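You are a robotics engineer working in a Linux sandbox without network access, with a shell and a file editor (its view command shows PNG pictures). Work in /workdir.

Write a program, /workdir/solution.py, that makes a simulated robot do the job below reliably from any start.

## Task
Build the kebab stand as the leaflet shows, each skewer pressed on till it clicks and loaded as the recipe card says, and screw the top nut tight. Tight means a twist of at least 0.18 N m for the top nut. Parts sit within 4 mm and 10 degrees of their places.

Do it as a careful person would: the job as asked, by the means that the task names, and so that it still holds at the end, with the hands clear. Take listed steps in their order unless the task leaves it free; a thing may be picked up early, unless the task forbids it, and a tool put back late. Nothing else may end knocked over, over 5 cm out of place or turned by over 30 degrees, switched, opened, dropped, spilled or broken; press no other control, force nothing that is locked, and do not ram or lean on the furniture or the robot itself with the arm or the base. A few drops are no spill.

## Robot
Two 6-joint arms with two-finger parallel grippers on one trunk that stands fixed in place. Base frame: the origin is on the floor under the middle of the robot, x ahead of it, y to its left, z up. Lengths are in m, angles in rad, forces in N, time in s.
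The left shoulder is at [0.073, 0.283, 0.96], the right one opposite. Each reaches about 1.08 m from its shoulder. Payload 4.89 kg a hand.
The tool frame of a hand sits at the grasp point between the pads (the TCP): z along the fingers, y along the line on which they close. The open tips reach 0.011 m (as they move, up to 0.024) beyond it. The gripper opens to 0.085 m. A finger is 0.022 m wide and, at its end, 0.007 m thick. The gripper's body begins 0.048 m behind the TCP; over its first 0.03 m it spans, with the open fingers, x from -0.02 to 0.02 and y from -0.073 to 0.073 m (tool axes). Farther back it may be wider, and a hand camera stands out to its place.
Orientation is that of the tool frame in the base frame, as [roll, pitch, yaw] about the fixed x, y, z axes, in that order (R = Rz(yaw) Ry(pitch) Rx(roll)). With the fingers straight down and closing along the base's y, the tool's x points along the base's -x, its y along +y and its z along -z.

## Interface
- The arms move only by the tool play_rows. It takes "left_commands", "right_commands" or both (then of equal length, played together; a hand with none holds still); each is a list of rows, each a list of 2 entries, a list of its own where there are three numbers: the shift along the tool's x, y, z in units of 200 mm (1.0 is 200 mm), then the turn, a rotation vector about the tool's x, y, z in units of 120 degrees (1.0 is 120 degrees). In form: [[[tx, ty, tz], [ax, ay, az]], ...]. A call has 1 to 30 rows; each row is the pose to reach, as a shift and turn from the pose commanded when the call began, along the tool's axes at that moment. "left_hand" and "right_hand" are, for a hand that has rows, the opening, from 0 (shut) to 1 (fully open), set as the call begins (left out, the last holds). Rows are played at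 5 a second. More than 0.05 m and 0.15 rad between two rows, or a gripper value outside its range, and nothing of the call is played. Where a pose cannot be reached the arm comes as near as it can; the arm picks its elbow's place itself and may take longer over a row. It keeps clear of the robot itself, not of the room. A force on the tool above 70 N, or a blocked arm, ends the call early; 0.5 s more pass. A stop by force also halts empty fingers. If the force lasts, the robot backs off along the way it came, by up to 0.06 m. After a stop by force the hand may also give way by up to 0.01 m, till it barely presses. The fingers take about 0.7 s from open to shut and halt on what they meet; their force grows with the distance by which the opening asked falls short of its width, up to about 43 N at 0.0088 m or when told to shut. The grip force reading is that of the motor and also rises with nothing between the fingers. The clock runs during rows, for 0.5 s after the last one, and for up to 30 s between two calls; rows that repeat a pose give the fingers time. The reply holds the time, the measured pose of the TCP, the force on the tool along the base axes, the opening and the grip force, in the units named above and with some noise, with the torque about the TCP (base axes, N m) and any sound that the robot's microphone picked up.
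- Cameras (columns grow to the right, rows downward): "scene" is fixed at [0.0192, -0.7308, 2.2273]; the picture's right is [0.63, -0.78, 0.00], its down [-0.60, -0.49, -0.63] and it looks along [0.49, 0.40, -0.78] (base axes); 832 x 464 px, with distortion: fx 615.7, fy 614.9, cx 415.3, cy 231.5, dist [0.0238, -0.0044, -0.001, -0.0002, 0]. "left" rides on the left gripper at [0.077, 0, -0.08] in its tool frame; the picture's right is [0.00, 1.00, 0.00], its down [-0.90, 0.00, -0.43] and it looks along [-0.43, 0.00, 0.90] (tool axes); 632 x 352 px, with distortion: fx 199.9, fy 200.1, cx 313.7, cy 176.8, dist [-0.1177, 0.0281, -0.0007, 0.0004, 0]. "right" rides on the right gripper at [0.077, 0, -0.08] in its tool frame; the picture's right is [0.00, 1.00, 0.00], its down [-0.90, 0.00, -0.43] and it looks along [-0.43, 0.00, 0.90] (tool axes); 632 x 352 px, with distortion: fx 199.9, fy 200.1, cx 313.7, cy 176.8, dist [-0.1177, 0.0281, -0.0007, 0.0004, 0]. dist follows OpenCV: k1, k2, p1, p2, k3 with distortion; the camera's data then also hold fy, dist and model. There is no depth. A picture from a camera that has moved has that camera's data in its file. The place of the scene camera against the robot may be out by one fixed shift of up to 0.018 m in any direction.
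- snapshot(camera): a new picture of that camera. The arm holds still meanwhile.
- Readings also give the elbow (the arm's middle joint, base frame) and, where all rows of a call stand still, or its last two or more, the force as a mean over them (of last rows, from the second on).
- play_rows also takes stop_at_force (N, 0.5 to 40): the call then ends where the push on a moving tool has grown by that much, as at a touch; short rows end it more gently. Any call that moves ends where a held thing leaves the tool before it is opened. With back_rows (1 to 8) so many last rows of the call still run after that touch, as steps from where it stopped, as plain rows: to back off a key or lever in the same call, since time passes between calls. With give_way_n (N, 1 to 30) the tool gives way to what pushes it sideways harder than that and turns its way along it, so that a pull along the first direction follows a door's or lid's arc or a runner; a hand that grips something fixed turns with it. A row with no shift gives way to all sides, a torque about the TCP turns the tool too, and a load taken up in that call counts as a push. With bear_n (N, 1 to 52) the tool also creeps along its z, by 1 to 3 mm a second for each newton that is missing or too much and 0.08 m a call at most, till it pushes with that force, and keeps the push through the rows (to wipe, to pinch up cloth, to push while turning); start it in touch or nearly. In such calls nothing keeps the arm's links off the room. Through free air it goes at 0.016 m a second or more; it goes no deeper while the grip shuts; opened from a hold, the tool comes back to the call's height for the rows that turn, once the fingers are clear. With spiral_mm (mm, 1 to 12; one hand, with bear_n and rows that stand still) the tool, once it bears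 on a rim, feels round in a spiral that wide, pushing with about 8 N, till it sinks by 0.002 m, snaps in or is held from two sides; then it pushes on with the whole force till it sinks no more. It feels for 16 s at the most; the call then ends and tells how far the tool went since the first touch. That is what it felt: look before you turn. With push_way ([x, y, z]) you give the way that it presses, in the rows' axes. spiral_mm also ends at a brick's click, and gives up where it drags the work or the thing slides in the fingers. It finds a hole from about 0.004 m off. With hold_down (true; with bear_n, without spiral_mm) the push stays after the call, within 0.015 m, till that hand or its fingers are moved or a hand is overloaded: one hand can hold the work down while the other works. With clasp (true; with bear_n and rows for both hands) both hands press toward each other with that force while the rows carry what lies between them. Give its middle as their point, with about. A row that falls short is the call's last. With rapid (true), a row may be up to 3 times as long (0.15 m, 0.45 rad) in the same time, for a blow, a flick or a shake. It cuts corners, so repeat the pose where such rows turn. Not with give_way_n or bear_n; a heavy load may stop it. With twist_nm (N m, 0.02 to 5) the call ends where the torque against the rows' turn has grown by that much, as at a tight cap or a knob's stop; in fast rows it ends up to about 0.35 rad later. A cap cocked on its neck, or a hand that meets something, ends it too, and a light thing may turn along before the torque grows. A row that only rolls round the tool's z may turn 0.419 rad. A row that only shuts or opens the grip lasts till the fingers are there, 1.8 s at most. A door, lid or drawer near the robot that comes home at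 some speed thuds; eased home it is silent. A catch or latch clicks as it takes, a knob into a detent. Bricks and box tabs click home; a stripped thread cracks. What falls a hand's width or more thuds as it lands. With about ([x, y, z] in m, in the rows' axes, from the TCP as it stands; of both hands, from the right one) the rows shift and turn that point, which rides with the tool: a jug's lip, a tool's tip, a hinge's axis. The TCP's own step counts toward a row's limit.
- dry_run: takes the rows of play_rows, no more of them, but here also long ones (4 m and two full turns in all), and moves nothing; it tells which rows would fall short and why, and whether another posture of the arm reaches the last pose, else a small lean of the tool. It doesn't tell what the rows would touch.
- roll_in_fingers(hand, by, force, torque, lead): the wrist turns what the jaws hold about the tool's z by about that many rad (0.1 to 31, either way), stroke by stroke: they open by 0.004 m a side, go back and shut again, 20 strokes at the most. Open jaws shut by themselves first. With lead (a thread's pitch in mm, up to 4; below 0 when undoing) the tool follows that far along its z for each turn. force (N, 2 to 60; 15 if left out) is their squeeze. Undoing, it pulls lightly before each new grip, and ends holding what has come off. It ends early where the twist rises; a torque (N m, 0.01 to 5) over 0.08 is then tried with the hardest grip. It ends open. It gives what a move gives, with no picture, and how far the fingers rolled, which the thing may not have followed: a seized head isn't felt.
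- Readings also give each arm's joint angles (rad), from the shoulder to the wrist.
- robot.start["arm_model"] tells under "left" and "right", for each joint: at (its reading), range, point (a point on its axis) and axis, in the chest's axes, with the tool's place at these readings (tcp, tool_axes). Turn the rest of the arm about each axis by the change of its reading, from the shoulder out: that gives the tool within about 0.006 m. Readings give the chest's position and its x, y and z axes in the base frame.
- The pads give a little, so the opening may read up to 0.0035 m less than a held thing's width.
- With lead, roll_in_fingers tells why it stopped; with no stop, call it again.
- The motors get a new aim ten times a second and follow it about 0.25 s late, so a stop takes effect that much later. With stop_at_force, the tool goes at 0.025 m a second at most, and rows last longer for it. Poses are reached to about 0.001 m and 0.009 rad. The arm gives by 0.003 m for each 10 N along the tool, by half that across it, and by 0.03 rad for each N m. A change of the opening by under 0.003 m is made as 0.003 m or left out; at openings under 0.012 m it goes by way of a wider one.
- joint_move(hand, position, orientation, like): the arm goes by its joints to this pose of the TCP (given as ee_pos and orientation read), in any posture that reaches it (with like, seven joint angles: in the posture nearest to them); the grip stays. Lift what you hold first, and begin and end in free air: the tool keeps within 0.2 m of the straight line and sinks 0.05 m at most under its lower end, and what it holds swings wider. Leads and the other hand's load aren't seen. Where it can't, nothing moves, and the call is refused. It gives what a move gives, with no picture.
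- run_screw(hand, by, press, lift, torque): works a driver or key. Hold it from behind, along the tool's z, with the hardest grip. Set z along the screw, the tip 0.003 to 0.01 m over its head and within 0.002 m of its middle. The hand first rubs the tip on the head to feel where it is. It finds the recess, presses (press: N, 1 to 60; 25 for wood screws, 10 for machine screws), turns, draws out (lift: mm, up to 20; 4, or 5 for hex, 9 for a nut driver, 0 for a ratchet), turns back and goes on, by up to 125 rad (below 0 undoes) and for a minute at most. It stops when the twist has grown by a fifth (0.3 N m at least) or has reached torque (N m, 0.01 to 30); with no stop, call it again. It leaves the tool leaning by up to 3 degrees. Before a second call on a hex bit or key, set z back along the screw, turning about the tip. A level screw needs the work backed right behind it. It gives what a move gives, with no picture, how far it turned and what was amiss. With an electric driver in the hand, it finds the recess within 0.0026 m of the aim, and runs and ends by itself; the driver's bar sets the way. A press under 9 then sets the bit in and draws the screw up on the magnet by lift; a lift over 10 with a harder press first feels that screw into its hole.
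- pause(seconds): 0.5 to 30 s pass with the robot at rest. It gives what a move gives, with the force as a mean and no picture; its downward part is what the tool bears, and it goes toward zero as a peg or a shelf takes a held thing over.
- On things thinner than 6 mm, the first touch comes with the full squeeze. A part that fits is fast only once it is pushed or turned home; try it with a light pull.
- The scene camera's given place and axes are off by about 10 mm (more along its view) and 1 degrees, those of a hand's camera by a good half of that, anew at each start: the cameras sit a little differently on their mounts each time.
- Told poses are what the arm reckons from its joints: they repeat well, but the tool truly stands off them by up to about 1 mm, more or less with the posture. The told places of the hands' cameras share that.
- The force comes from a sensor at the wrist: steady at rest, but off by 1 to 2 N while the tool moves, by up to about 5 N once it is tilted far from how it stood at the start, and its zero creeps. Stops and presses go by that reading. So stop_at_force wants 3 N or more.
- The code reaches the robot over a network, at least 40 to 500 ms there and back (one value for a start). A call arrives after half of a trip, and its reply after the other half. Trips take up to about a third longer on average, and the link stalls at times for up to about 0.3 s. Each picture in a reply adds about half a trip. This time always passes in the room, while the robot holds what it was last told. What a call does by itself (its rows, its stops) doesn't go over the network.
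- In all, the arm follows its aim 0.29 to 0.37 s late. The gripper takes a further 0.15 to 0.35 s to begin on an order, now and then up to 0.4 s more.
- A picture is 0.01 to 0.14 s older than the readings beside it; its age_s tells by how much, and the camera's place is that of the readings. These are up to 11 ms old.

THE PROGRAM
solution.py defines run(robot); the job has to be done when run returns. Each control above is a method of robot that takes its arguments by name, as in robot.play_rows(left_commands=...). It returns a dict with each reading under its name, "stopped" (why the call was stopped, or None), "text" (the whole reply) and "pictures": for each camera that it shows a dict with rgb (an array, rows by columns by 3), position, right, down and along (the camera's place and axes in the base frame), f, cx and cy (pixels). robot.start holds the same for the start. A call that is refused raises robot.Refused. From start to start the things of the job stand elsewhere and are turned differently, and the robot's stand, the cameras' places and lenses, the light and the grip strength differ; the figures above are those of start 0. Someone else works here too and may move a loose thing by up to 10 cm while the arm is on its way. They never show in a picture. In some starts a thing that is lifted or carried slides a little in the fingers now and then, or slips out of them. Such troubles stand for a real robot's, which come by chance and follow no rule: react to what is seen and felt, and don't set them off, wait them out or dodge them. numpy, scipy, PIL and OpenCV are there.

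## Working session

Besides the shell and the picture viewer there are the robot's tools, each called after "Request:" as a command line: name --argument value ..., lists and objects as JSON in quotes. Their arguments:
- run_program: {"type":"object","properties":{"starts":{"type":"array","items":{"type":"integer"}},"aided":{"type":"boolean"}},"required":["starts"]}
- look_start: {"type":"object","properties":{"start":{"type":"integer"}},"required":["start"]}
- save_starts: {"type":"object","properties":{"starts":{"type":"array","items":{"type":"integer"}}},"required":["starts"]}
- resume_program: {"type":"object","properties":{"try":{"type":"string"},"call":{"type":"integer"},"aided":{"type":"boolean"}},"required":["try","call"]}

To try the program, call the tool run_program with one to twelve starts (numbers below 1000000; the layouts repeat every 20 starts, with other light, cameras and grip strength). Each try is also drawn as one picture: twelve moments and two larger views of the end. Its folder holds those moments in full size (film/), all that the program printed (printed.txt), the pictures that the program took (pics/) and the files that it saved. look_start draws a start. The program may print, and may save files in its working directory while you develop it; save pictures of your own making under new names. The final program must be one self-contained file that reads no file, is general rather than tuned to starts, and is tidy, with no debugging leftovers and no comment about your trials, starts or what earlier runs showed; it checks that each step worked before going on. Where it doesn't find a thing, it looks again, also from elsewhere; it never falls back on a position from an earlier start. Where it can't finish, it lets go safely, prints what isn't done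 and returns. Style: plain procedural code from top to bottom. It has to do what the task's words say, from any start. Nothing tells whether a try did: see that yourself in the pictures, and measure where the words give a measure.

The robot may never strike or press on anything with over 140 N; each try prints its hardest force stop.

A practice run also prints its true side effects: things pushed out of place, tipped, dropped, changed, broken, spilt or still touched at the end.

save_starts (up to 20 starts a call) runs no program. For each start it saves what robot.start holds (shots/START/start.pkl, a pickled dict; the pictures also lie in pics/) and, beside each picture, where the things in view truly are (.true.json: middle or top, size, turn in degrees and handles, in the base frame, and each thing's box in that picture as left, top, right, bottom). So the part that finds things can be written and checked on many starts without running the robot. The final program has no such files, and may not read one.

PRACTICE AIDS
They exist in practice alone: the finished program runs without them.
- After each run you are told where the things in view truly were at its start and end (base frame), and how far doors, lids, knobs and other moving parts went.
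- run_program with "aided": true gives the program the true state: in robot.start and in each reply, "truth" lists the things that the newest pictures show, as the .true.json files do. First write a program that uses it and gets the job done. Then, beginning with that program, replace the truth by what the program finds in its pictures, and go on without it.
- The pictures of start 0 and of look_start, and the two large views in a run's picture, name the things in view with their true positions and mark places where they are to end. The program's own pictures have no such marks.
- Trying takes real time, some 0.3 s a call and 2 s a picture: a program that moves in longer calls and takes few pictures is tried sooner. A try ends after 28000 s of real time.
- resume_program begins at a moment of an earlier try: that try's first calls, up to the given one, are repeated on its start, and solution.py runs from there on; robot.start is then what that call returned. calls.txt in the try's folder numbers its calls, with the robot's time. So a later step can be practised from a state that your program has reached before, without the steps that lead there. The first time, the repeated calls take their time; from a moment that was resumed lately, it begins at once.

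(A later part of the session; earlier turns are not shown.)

View /tmp/z.png

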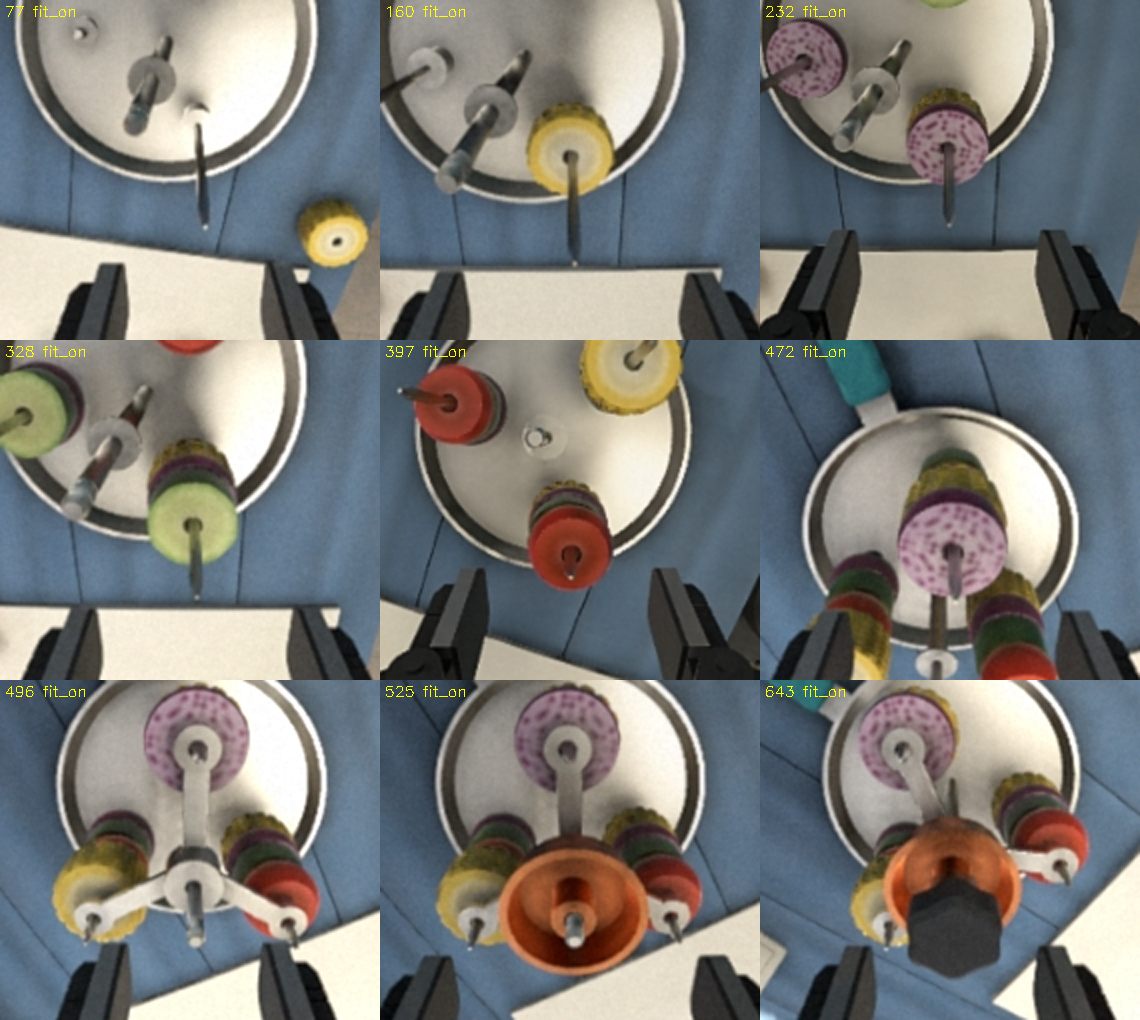

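```bash
cd /workdir; wc -l src/*; cat build.sh; cat src/a_head.py src/b_vision.py
```

```text
  112 src/a_head.py
  469 src/b_vision.py
  295 src/c_plan.py
  111 src/d_move.py
   95 src/e_survey.py
  286 src/f_steps.py
 1368 total
#!/bin/bash
# usage: build.sh [dev [extra.py]]
cd /workdir; cat src/[a-y]_*.py > solution.py
if [ "$1" = dev ]; then cat dev/tail.py >> solution.py; [ -n "$2" ] && cat dev/$2 >> solution.py; fi
python3 -c "import ast;ast.parse(open('/workdir/solution.py').read())" && wc -l solution.py
"""Build the kebab stand: skewers, four layers of food, holder, butter cup and top nut.

Only the hand cameras are used. A hand's pose is [x, y, z, yaw, tilt]: the tool points straight down at
tilt 0, and leans about its closing axis otherwise. A thing's pose is the 4x4 frame of the middle of its
underside. Lengths are in m, angles in rad.
"""
import heapq
import itertools
from types import SimpleNamespace

import cv2
import numpy as np
from scipy import ndimage
from scipy.optimize import least_squares, linear_sum_assignment
from scipy.spatial.distance import cdist
from scipy.spatial.transform import Rotation

# ---------------------------------------------------------------- the workplace and the parts

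SIDE = {"right": -1, "left": 1}
TABLE, BOARD = 0.740, 0.748                 # heights of the table top and the cutting board
BOARD_HALF = (0.15, 0.13)                   # half the board's length and width
RACK_FLOOR = 0.745                          # where a skewer's foot stands in the rack
TABLE_COLOUR = np.array([0.298, 0.386, 0.5])
WORK_AREA = (0.50, 1.24, -0.80, 0.70)       # x from, x to, y from, y to
SIGN_LEAN, SIGN_HEIGHT = 0.5, 0.27          # leaflet and recipe card: set-back per height, and height

FOODS = ("corn", "onion", "courgette", "tomato")
SIZE = {  # radius, height
    "corn": (0.024, 0.026), "onion": (0.0225, 0.017), "courgette": (0.0205, 0.019), "tomato": (0.020, 0.022),
    "skewer": (0.011, 0.132), "holder": (0.012, 0.018), "cup": (0.027, 0.022), "nut": (0.017, 0.028),
    "stand": (0.091, 0.172), "rack": (0.075, 0.015), "board": (0.195, 0.008),
}
USUAL_LEAN = 0.3                            # of a piece that lies across the board's edge
HOLE_SHADE = 0.0006                         # how far under a piece's top its hole looks darkest
PEG_RADIUS = 0.052
PEG_ANGLES = np.radians([210, 90, -30])     # LEFT, BACK and RIGHT on the card, counted from the handle
PEG_TOP, PEG_SEAT, FOOT_HEIGHT = 0.760, 0.750, 0.018
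COLLAR_TOP, POST_TOP = 0.860, 0.912
POST_PARTS = ("holder", "cup", "nut")
THREAD_PITCH = 0.001

UP = np.array([0.0, 0.0, 1.0])
NO_BALLS = np.zeros((0, 4))                 # bodies are modelled as balls: x, y, z, radius
job = SimpleNamespace()


class Trouble(Exception):
    """A step did not work out; it may be tried again."""


# ---------------------------------------------------------------- geometry

def wrap(angle, period=2 * np.pi):
    return (angle + period / 2) % period - period / 2


def heading(angle):
    angle = np.asarray(angle, float)
    return np.stack([np.cos(angle), np.sin(angle), np.zeros_like(angle)], -1)


def frame(position, yaw=0.0):
    result = np.eye(4)
    result[:3, :3] = Rotation.from_rotvec(UP * yaw).as_matrix()
    result[:3, 3] = position
    return result


def yaw_of(pose):
    return np.arctan2(pose[1, 0], pose[0, 0])


def lean_of(pose):
    return np.arccos(np.clip(pose[2, 2], -1, 1))


def apply(pose, points):
    return np.asarray(points) @ pose[:3, :3].T + pose[:3, 3]


def tool_frames(poses):
    """4x4 frames of the tool for one or many hand poses."""
    poses = np.asarray(poses, float)
    ahead, tilt = heading(poses[..., 3]), poses[..., 4, None]
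    result = np.zeros(poses.shape[:-1] + (4, 4))
    result[..., :3, 0] = -np.cos(tilt) * ahead - np.sin(tilt) * UP
    result[..., :3, 1] = heading(poses[..., 3] + np.pi / 2)
    result[..., :3, 2] = np.sin(tilt) * ahead - np.cos(tilt) * UP
    result[..., :3, 3] = poses[..., :3]
    result[..., 3, 3] = 1
    return result


def finger_reach(width):
    return 0.024 - 0.013 * ((width - 0.012) / 0.073) ** 2


def gripper_boxes(width):
    """Low and high corners of boxes round the half of the hand on the tool's +y side."""
    tip, pad = finger_reach(width), width / 2
    boxes = np.array([
        [-0.011, pad, tip - 0.012, 0.011, pad + 0.009, tip],
        [-0.011, pad, -0.020, 0.011, pad + 0.014, tip - 0.012],
        [-0.020, max(pad - 0.012, 0.006), -0.048, 0.020, pad + 0.032, -0.017],
        [-0.020, -0.01, -0.100, 0.020, 0.073, -0.048],
        [-0.038, -0.01, -0.140, 0.038, 0.040, -0.080],
        [-0.056, -0.01, -0.122, -0.030, 0.018, -0.078],
        [0.057, -0.01, -0.120, 0.099, 0.018, -0.078],
        [0.030, -0.01, -0.130, 0.072, 0.018, -0.098]])
    return boxes[:, :3], boxes[:, 3:]


# ---------------------------------------------------------------- pictures

def make_view(hand, picture, tool, width):
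    """A picture with its camera, balanced on the table's colour, and a mask of what the fingers leave free."""
    axes = Rotation.from_matrix(np.column_stack([picture["right"], picture["down"], picture["along"]]))
    view = SimpleNamespace(
        hand=hand, tool=tool, axes=axes.as_matrix(), position=np.array(picture["position"]),
        focal=np.array([picture["f"], picture["fy"]]), centre=np.array([picture["cx"], picture["cy"]]),
        dist=picture["dist"], rgb=picture["rgb"].astype(np.float32))
    mask = np.ones(view.rgb.shape[:2], np.uint8)
    mask[-40:] = 0
    pad = width / 2
    sections = [(0.013, pad - 0.001, pad + 0.010, finger_reach(width) + 0.002),     # half width, y from, y to, z
                (0.014, pad - 0.001, pad + 0.018, -0.015), (0.021, 0.0, pad + 0.036, -0.05)]
    for side, pair in itertools.product((1, -1), zip(sections, sections[1:])):
        corners = [(x, side * y, z) for half, inner, outer, z in pair for x in (-half, half) for y in (inner, outer)]
        pixels = project(view, apply(tool, corners))
        cv2.fillConvexPoly(mask, cv2.convexHull(pixels.astype(np.int32)), 0)
    view.mask = cv2.erode(mask, np.ones((7, 7)), borderValue=0)

    pixels = project(view, ground_grid(0.01, TABLE))
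    colours = sample(view.rgb, pixels)[sample(view.mask, pixels) > 0] + 1
    redness = np.log(colours[:, 0] / colours[:, 2])
    table = np.median(colours[redness < np.percentile(redness, 10) + 0.15], 0)
    job.casts[hand].append(table / table[2])
    view.rgb *= (TABLE_COLOUR / np.median(job.casts[hand], 0) / table[2]).astype(np.float32)
    return view


def camera(view, mount=None):
    """Place and axes of a view's camera, corrected for how it sits on its mount."""
    mount = job.mount[view.hand] if mount is None else mount
    return view.position + view.axes @ mount[:3], view.axes @ Rotation.from_rotvec(mount[3:]).as_matrix()


def project(view, points, mount=None):
    position, axes = camera(view, mount)
    local = (np.asarray(points) - position) @ axes
    flat = local[..., :2] / np.maximum(local[..., 2:], 1e-6)
    flat /= np.maximum(np.linalg.norm(flat, axis=-1, keepdims=True) / 2.4, 1)
    x, y = flat[..., 0], flat[..., 1]
    k1, k2, p1, p2, k3 = view.dist
    r2 = x * x + y * y
    radial = 1 + r2 * (k1 + r2 * (k2 + r2 * k3))
    bent = np.stack([x * radial + 2 * p1 * x * y + p2 * (r2 + 2 * x * x),
                     y * radial + p1 * (r2 + 2 * y * y) + 2 * p2 * x * y], -1)
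    return bent * view.focal + view.centre


def sample(image, pixels):
    grid = pixels.reshape(len(pixels), -1, 2).astype(np.float32)
    values = cv2.remap(image, grid, None, cv2.INTER_LINEAR)
    return values.reshape(pixels.shape[:-1] + image.shape[2:])


def ground_grid(step, height, area=WORK_AREA):
    xs, ys = np.arange(area[0], area[1], step), np.arange(area[2], area[3], step)
    return np.stack(np.broadcast_arrays(xs[:, None], ys[None, :], height), -1)


def colour_classes(rgb):
    hue, saturation, value = np.moveaxis(cv2.cvtColor(rgb, cv2.COLOR_RGB2HSV), -1, 0)

    def hues(first, last, least_saturation):
        return ((hue - first) % 360 < last - first) & (saturation > least_saturation)

    return {
        "table": hues(200, 230, 0.27) & (value > 0.22) | hues(185, 230, 0.14) & (value > 0.7),
        "corn": hues(38, 60, 0.25) & (value > 0.3),
        "onion": hues(265, 340, 0.08) & (value > 0.15),
        "courgette": hues(61, 160, 0.16),
        "tomato": hues(-15, 14, 0.33) & (value > 0.36),
        "cup": hues(0, 30, 0.5) & (value < 0.5),
        "rack": hues(20, 38, 0.24) & (saturation < 0.56),
        "handle": hues(170, 198, 0.52),
        "grey": (saturation < 0.27) & (value > 0.3),
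        "dark": (value < 0.3) & (rgb[..., 2] > 0.9 * rgb[..., 0]),
    }


# ---------------------------------------------------------------- finding things roughly

CELL = 0.002


def colour_maps(views, height, area=WORK_AREA):
    """For each colour class, a map of the level at this height: the share of the views that show it there."""
    grid = ground_grid(CELL, height, area)
    maps, total = {}, np.zeros(grid.shape[:2])
    for view in views:
        pixels = project(view, grid)
        offset = camera(view)[0] - grid
        distance = np.linalg.norm(offset, axis=-1)
        weight = sample(view.mask, pixels) * (offset[..., 2] / distance) ** 3
        total += weight
        for name, shown in colour_classes(sample(view.rgb, pixels)).items():
            maps[name] = maps.get(name, 0) + weight * shown
    maps = {name: (summed / np.maximum(total, 0.02)).astype(np.float32) for name, summed in maps.items()}
    return dict(maps, grid=grid, seen=total > 0.02)


def mean_under(image, stencil, reach):
    """The mean of a map under a stencil, given as a test on x and y, for each place of the stencil."""
    steps = np.arange(-round(reach / CELL), round(reach / CELL) + 1) * CELL
    kernel = stencil(steps[:, None], steps[None, :]).astype(np.float32)
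    return cv2.filter2D(image, -1, kernel / kernel.sum(), borderType=cv2.BORDER_CONSTANT)


def ring_mean(image, inner, outer):
    return mean_under(image, lambda x, y: (np.hypot(x, y) >= inner) & (np.hypot(x, y) <= outer), outer)


def bar_mean(image, yaws, start, end, half_width):
    def bars(x, y):
        along = np.array([x * np.cos(yaw) + y * np.sin(yaw) for yaw in yaws])
        across = np.array([y * np.cos(yaw) - x * np.sin(yaw) for yaw in yaws])
        return ((along >= start) & (along <= end) & (abs(across) <= half_width)).any(0)

    return mean_under(image, bars, end + half_width)


def likeness(kind, maps):
    """How much each place of the maps looks like a thing of this kind, and the thing's yaw there."""
    if kind == "stand":
        yaws = np.radians(np.arange(0, 360, 6))
        pan = ring_mean(1 - maps["table"], 0.06, 0.09) * (0.5 + ring_mean(maps["table"], 0.095, 0.11)) / 1.5
        scores = [pan * bar_mean(maps["handle"], [yaw], 0.112, 0.148, 0.01) for yaw in yaws]
    elif kind == "board":
        yaws = np.radians(np.arange(0, 180, 3))
        covered = sum(maps[name] for name in FOODS + ("grey",)).clip(0, 1) * maps["seen"]
        scores = [2.3 * bar_mean(covered, [yaw], -0.15, 0.15, 0.13)
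                  - 1.3 * bar_mean(1 - maps["table"], [yaw], -0.175, 0.175, 0.155) for yaw in yaws]
    elif kind == "rack":
        yaws = np.radians(np.arange(0, 180, 4))
        scores = [bar_mean(maps["rack"], [yaw], -0.075, 0.075, 0.025) for yaw in yaws]
    elif kind == "holder":
        yaws = np.radians(np.arange(0, 120, 5))
        scores = [bar_mean(maps["grey"], yaw + PEG_ANGLES - PEG_ANGLES[0], 0, 0.058, 0.004)
                  - 1.5 * bar_mean(1 - maps["table"], yaw + PEG_ANGLES - PEG_ANGLES[0] + np.pi, 0.025, 0.06, 0.012)
                  for yaw in yaws]
    else:
        yaws, radius = [0.0], SIZE[kind][0]
        colour = maps[{"nut": "dark", "skewer": "grey"}.get(kind, kind)]
        scores = [ring_mean(colour, {"corn": 0.016}.get(kind, 0.005), radius)
                  - 1.5 * ring_mean(colour, radius + 0.012, radius + 0.02)]
    return np.max(scores, 0), np.asarray(yaws)[np.argmax(scores, 0)]


def candidates(kind, maps, count, allowed=True):
    """The likeliest places of things of a kind, best first, as (score, x and y, yaw)."""
    score, yaw = likeness(kind, maps)
    score = np.nan_to_num(score) * allowed
    found = []
    for _ in range(count):
        cell = np.unravel_index(score.argmax(), score.shape)
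        place = maps["grid"][cell][:2]
        found.append((score[cell], place, yaw[cell]))
        score[np.linalg.norm(maps["grid"][..., :2] - place, axis=-1) < 0.035] = 0
    return found


def board_distance(points):
    """How far points lie outside the cutting board; below zero on it."""
    local = (points[..., :2] - job.board[:2, 3]) @ job.board[:2, :2]
    return (abs(local) - BOARD_HALF).max(-1)


def find_table(maps, things=()):
    """Note the table's front and side edges, and the line where the signs stand on it."""
    grid = maps["grid"]
    blue = ndimage.binary_opening(maps["table"] > 0.5, np.ones((5, 3))) | (board_distance(grid) < 0.005)
    labels = ndimage.label(blue)[0]
    blue = labels == 1 + np.bincount(labels.ravel())[1:].argmax()
    columns = np.flatnonzero(blue.sum(0) > 0.12 / CELL)
    job.table = (np.median(grid[blue.argmax(0)[columns], 0, 0]), grid[0, columns[0], 1], grid[0, columns[-1], 1])
    free = (maps["table"] > 0.35) | (board_distance(grid) < 0.01) | (table_margin(grid) < 0.01)
    for thing in things:
        free |= np.linalg.norm(grid[..., :2] - thing.pose[:2, 3], axis=-1) < SIZE[thing.kind][0] + 0.004
    labels = ndimage.label(ndimage.binary_opening(~free, np.ones((15, 15))))[0]
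    signs = np.isin(labels, labels[-1]) & (labels > 0)
    signs[-1] = True
    job.signs = grid[signs.argmax(0), np.arange(grid.shape[1])]


def table_margin(points):
    """How far points lie within the table's front and side edges."""
    front, right, left = job.table
    return np.minimum(points[..., 0] - front, np.minimum(points[..., 1] - right, left - points[..., 1]))


def sign_margin(points):
    """How far points lie in front of the signs."""
    return np.interp(points[..., 1], job.signs[:, 1], job.signs[:, 0]) - points[..., 0]


def on_table(points):
    return (table_margin(points) > -0.005) & (sign_margin(points) > 0)


# ---------------------------------------------------------------- calibrating a hand's camera

def find_hole(view, guess, reach):
    """Where the view shows the dark hole of a piece of food, on the level of this guess at it; or None."""
    step, edge = 0.0005, 24
    grid = ground_grid(step, guess[2], np.repeat(guess[:2], 2) + (reach + edge * step) * np.array([-1, 1, -1, 1]))
    pixels = project(view, grid)
    offset = camera(view)[0] - guess
    if offset[2] < 0.62 * np.linalg.norm(offset):
        return None
    light = sample(view.rgb, pixels).max(-1) + 0.01
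    middle = ndimage.gaussian_filter(light, 5)
    darkness = 1 - middle / ndimage.gaussian_filter(light, 9)
    around = np.min([np.roll(middle, shift, (0, 1)) for shift in np.round(18 * heading(np.arange(8) * np.pi / 4))
                     [:, :2].astype(int)], 0)
    likely = (darkness == ndimage.maximum_filter(darkness, 5)) * (around - middle)
    likely *= ndimage.minimum_filter(sample(view.mask, pixels), 2 * edge - 8)
    likely = np.pad(likely[edge:-edge, edge:-edge], edge)
    row, column = np.unravel_index(likely.argmax(), likely.shape)
    if likely.max() < 0.04:
        return None
    shift = [peak_offset(*darkness[row - 1:row + 2, column]), peak_offset(*darkness[row, column - 1:column + 2]), 0]
    return grid[row, column] + step * np.array(shift)


def peak_offset(before, peak, after):
    return np.clip(0.5 * (after - before) / np.maximum(2 * peak - before - after, 1e-9), -0.5, 0.5)


def hole_errors(views, tops, reach):
    """A function that tells by how many pixels the holes near these points miss given places, for a mount."""
    sights = []
    for view in views:
        holes = {index: find_hole(view, top, reach) for index, top in enumerate(tops)}
        seen = [index for index, hole in holes.items() if hole is not None]
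        if seen:
            sights.append((view, seen, project(view, [holes[index] for index in seen])))

    def errors(points, mount=None):
        misses = [(project(view, points[seen], mount) - pixels).ravel() for view, seen, pixels in sights]
        return np.concatenate([np.zeros(0)] + misses)

    return errors


def calibrate(hand, views):
    """Find how the camera sits on its mount, from the holes in the food as seen from many sides."""
    maps = colour_maps(views, 0.76)
    foods = [(*place, SIZE[kind][1] - HOLE_SHADE) for kind in FOODS
             for score, place, _ in candidates(kind, maps, 3, maps["grid"][..., 0] < 1.05) if score > 0.35]
    heights = np.reshape(foods, (-1, 3))[:, 2]
    tops = np.reshape(foods, (-1, 3)) + (TABLE + BOARD) / 2 * UP
    unknowns = np.concatenate([job.mount[hand], tops.ravel()])
    for reach, level_weight in ((0.022, 0), (0.01, 0), (0.004, 600)):
        misses = hole_errors(views, unknowns[6:].reshape(-1, 3), reach)
        if len(misses(tops)) < 40:
            raise Trouble(f"the {hand} camera sees too little of the food to be calibrated")

        def errors(values):
            points = values[6:].reshape(-1, 3)
            bases = points[:, 2] - heights
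            return np.concatenate([misses(points, values[:6]), 5 * values[:6], 5 * (points - tops).ravel(),
                                   level_weight * (bases - nearest_level(bases))])

        unknowns = least_squares(errors, unknowns, loss="cauchy", f_scale=60 * reach, x_scale=0.001, max_nfev=40).x
        job.mount[hand] = unknowns[:6]
    if np.median(abs(misses(unknowns[6:].reshape(-1, 3)))) > 0.3:
        raise Trouble(f"the pictures of the {hand} camera do not agree with each other")


def food_pose(kind, place, views):
    """The pose of a piece of food near this place, from its hole. It lies flat, or leans on the board's edge."""
    radius, height = SIZE[kind]
    guess = np.array([*place, (BOARD if board_distance(place) < 0 else TABLE) + height - HOLE_SHADE])
    top = guess
    for reach in (0.012, 0.004):
        misses = hole_errors(views, [top], reach)
        top = least_squares(lambda point: np.append(misses(point[None]), 30 * (point - guess)), top,
                            loss="cauchy", f_scale=60 * reach, x_scale=0.001).x
    base = top[2] + HOLE_SHADE - height
    if base < TABLE + 0.002 or board_distance(top) > radius + 0.015:
        return frame([*top[:2], TABLE])
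    if board_distance(top) < (0.006 if base > BOARD - 0.0007 else -0.004):
        return frame([*top[:2], BOARD])
    outward = [board_distance(top + 0.002 * step) - board_distance(top - 0.002 * step) for step in np.eye(3)[:2]]
    pose = frame(top, np.arctan2(outward[1], outward[0]))
    pose[:3, :3] = pose[:3, :3] @ Rotation.from_rotvec([0, USUAL_LEAN, 0]).as_matrix()
    return pose @ frame([0, 0, HOLE_SHADE - height])


def nearest_level(height):
    return np.where(height > (TABLE + BOARD) / 2, BOARD, TABLE)


# ---------------------------------------------------------------- measuring things by their edges

DARKER = (-0.4, -0.4, -0.2)
GREY_ON_BLUE = (1.4, 0.0, -0.83)
INSIDE = {  # weights of red, green and blue that make a thing stand out from what lies round it
    "corn": (0.5, 0.5, -1.0), "onion": (1.2, -1.4, 0.2), "courgette": (-0.2, 1.3, -1.1),
    "tomato": (1.0, -0.5, -0.5), "cup": (1.0, -0.3, -0.7), "handle": (-1.3, 1.0, 0.0),
    "nut": (0.2, -0.2, -0.8), "foot": (-0.62, 0.0, 1.0),
}
WALL = {  # radius of a round thing's outline, and the heights of its lower and upper edge
    "corn": (0.023, 0.0025, 0.0254), "onion": (0.0215, 0.0034, 0.0167), "courgette": (0.020, 0.001, 0.0187),
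    "tomato": (0.0185, 0.003, 0.0198), "cup": (0.027, 0.0055, 0.0207),
}


def circle(radius, height, weights, count, depth=0.0, centre=(0, 0, 0)):
    """Edge points: place, outward normal, depth of the wall below, and two sets of colour weights."""
    normals = heading(np.arange(count) * 2 * np.pi / count)
    return edge_rows(np.add(centre, radius * normals + height * UP), normals, depth, weights)


def straight(start, end, weights, count, depth=0.0):
    """Edge points along a line that has the thing on its left."""
    normal = np.cross(np.subtract(end, start), UP)
    return edge_rows(np.linspace(start, end, count), normal / np.linalg.norm(normal), depth, weights)


def edge_rows(points, normals, depth, weights):
    rows = np.zeros((len(points), 13))
    rows[:, :3], rows[:, 3:6], rows[:, 6], rows[:, 7:] = points, normals, depth, np.resize(weights, 6)
    return rows


def turned_copies(rows, count):
    copies = []
    for step in range(count):
        turn = frame(0, step * 2 * np.pi / count)
        copies.append(np.column_stack([apply(turn, rows[:, :3]), apply(turn, rows[:, 3:6]), rows[:, 6:]]))
    return np.concatenate(copies)


def outline(kind):
    """The edges by which a thing of this kind is measured."""
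    radius, height = SIZE[kind]
    if kind in WALL:
        rim, low, high = WALL[kind]
        parts = [circle(rim, high, INSIDE[kind], 32, depth=high - low), circle(0.0033, height - HOLE_SHADE, DARKER, 36)]
    elif kind == "skewer":
        parts = [circle(radius, FOOT_HEIGHT, (GREY_ON_BLUE, INSIDE["foot"]), 40)]
    elif kind == "nut":
        flat = straight((0.0153, -0.006, height), (0.0153, 0.006, height), INSIDE["nut"], 7, depth=0.012)
        parts = [turned_copies(flat, 6)]
    elif kind == "holder":
        arm = [circle(0.0091, 0.004, GREY_ON_BLUE, 16, centre=(PEG_RADIUS, 0, 0))[np.r_[0:6, 11:16]],
               straight((0.018, -0.005, 0.004), (0.041, -0.005, 0.004), GREY_ON_BLUE, 8),
               straight((0.041, 0.005, 0.004), (0.018, 0.005, 0.004), GREY_ON_BLUE, 8)]
        parts = [turned_copies(np.concatenate(arm), 3), circle(radius, height, GREY_ON_BLUE, 24),
                 circle(0.003, height, DARKER, 16)]
    elif kind == "board":
        corners = [(x * BOARD_HALF[0], y * BOARD_HALF[1], height) for x, y in ((1, 1), (-1, 1), (-1, -1), (1, -1))]
        parts = [straight(corners[side - 1], corners[side], GREY_ON_BLUE, 30, depth=height) for side in range(4)]
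    else:
        near, far, half, top = 0.109, 0.144, 0.0125, 0.0226
        parts = [circle(radius, 0.0191, GREY_ON_BLUE, 120)[4:-3],
                 straight((near, -half, top), (far, -half, top), INSIDE["handle"], 16, depth=0.0096),
                 straight((far, half, top), (near, half, top), INSIDE["handle"], 16, depth=0.0096)]
    return np.concatenate(parts)


def visible_edges(rows, pose, view, blockers):
    """Those edge points that the view shows: their rows, places, and normals in the picture."""
    points, normals = apply(pose, rows[:, :3]), rows[:, 3:6] @ pose[:3, :3].T
    eye = camera(view)[0]
    facing = np.sum((eye - points) * normals, 1) > 0
    points -= (facing * rows[:, 6])[:, None] * pose[:3, 2]
    pixels = project(view, points)
    tangents = project(view, points + 1e-4 * np.cross(pose[:3, 2], normals)) - pixels
    across = tangents[:, ::-1] * [1, -1] / np.maximum(np.linalg.norm(tangents, axis=1, keepdims=True), 1e-12)
    across *= np.sign(np.sum((project(view, points + 1e-4 * normals) - pixels) * across, 1))[:, None]
    distance = np.linalg.norm(points - eye, axis=1)
    along = (points - eye) / distance[:, None] @ (blockers[:, :3] - eye).T
    miss = np.sum((blockers[:, :3] - eye) ** 2, 1) - along ** 2
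    hidden = ((miss < (blockers[:, 3] + 0.002) ** 2) & (along > 0) & (along < distance[:, None] - 0.01)).any(1)
    shown = (sample(view.mask, pixels) > 0) & ~hidden
    return rows[shown], points[shown], across[shown]


def edge_strength(rows, view, pixels, across):
    """How sharply the colour turns into the thing's at these pixels, given as [edge point, trial, 2]."""
    step = 0.75 * across[:, None]
    change = sample(view.rgb, pixels - step) - sample(view.rgb, pixels + step)
    return np.einsum("ntc,nkc->ntk", change, rows[:, 7:].reshape(-1, 2, 3)).max(-1)


def search_pose(rows, pose, views, blockers, reach, yaws=(0.0,)):
    """The best of the poses that lie within this reach of the given one and are turned by one of the yaws."""
    shifts = ground_grid(max(reach / 12, 0.0007), 0.0, reach * np.array([-1, 1.01, -1, 1.01])).reshape(-1, 3)
    best = (-np.inf, pose)
    for yaw in yaws:
        trial, score = pose @ frame(0, yaw), np.zeros(len(shifts))
        for view in views:
            shown, points, across = visible_edges(rows, trial, view, blockers)
            if len(shown):
                strength = edge_strength(shown, view, project(view, points[:, None] + shifts), across)
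                score += np.tanh(strength / 0.06).sum(0)
        if score.max() > best[0]:
            best = (score.max(), frame(shifts[score.argmax()]) @ trial)
    return best[1]


def fit_pose(rows, pose, views, blockers, freedoms):
    """Slide and turn a thing till its edges lie on those in the views.

    Each freedom is a shift and a turn about the thing's origin, in the base's axes. Returns the pose, the
    share of the visible edge that was found, and how many edge points that is.
    """
    freedoms, offsets, pose = np.array(freedoms, float), np.linspace(-3, 3, 13), pose.copy()
    for tolerance in (2.0, 1.5, 1.0, 0.7, 0.6, 0.6):
        misses, slopes, weights = [np.zeros(0)], [np.zeros((0, len(freedoms)))], [np.zeros(0)]
        for view in views:
            shown, points, across = visible_edges(rows, pose, view, blockers)
            if not len(shown):
                continue
            pixels = project(view, points)
            strength = edge_strength(shown, view, pixels[:, None] + offsets[:, None] * across[:, None], across)
            peak = 1 + (strength * np.exp(-(offsets / (2.5 * tolerance)) ** 2 / 2))[:, 1:-1].argmax(1)
            around = [strength[np.arange(len(peak)), peak + step] for step in (-1, 0, 1)]
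            misses.append(offsets[peak] + 0.5 * peak_offset(*around))
            weights.append(np.clip(around[1] / 0.03 - 0.3, 0, 1))
            motion = freedoms[:, :3] + np.cross(freedoms[:, 3:], (points - pose[:3, 3])[:, None])
            moved = project(view, points[:, None] + 1e-5 * motion) - pixels[:, None]
            slopes.append(np.einsum("nfc,nc->nf", moved, across) / 1e-5)
        misses, slopes, weights = map(np.concatenate, (misses, slopes, weights))
        robust = weights / (1 + (misses / tolerance) ** 2) ** 2
        damping = np.diag(np.where(freedoms[:, :3].any(1), 1e5, 10))
        step = np.linalg.solve(slopes.T * robust @ slopes + damping, slopes.T @ (robust * misses)) @ freedoms
        pose[:3, :3] = Rotation.from_rotvec(step[3:]).as_matrix() @ pose[:3, :3]
        pose[:3, 3] += step[:3]
    found = np.sum(weights * (abs(misses) < 1.2))
    return pose, found / max(len(misses), 1), found


def measure(kind, pose, views, reach, yaws=(0.0,), blockers=NO_BALLS):
    """The pose of a thing that stands near this one and at its height, and the share of its edge that was found."""
    rows = outline(kind)
    pose = search_pose(rows, pose, views, blockers, reach, yaws)
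    freedoms = np.eye(6)[[0, 1, 5] if len(yaws) > 1 else [0, 1]]
    pose, share, found = fit_pose(rows, pose, views, blockers, freedoms)
    return pose, min(share, 3 * found / len(rows))


# ---------------------------------------------------------------- the recipe card

def read_recipe(view):
    """The foods for the LEFT, BACK and RIGHT skewer, from the bottom up, by the colours of the card's fields."""
    columns, rows = np.array([0.109, 0.0, -0.109]), np.array([0.038, 0.074, 0.110, 0.147])
    inside = [(y, z) for y in (-0.041, -0.02, 0.02, 0.041) for z in (-0.011, 0.011)]
    between = [(-0.054, 0.0), (0.054, 0.0)]
    spots = np.array([[[(column + y, row + z) for y, z in inside + between] for row in rows] for column in columns])
    classes = colour_classes(view.rgb)
    colours = np.stack([classes[kind] & (view.mask > 0) for kind in FOODS], -1).astype(np.float32)
    feet = (job.signs[::2, None] * [1, 1, 0] + [(shift, 0, TABLE) for shift in np.arange(-0.02, 0.021, 0.005)])
    feet = feet[abs(feet[..., 1] - view.position[1]) < 0.3]
    best = (-np.inf, None)
    for yaw in np.radians(np.arange(-30, 31, 3)):
        on_card = spots @ [heading(yaw + np.pi / 2), 0.5 * heading(yaw) + 0.866 * UP]
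        shown = sample(colours, project(view, feet[:, None, None, None] + on_card))
        shares = shown[..., :len(inside), :].mean(-2)
        score = (shares.max(-1) - 0.5 * shown[..., len(inside):, :].mean(-2).sum(-1)).mean((1, 2))
        if score.max() > best[0]:
            best = (score.max(), shares[score.argmax()])
    ranked = np.sort(best[1], -1)
    if (ranked[..., -1] - ranked[..., -2]).min() < 0.3:
        raise Trouble("the recipe card cannot be read")
    return [[FOODS[index] for index in column] for column in best[1].argmax(-1)]
```

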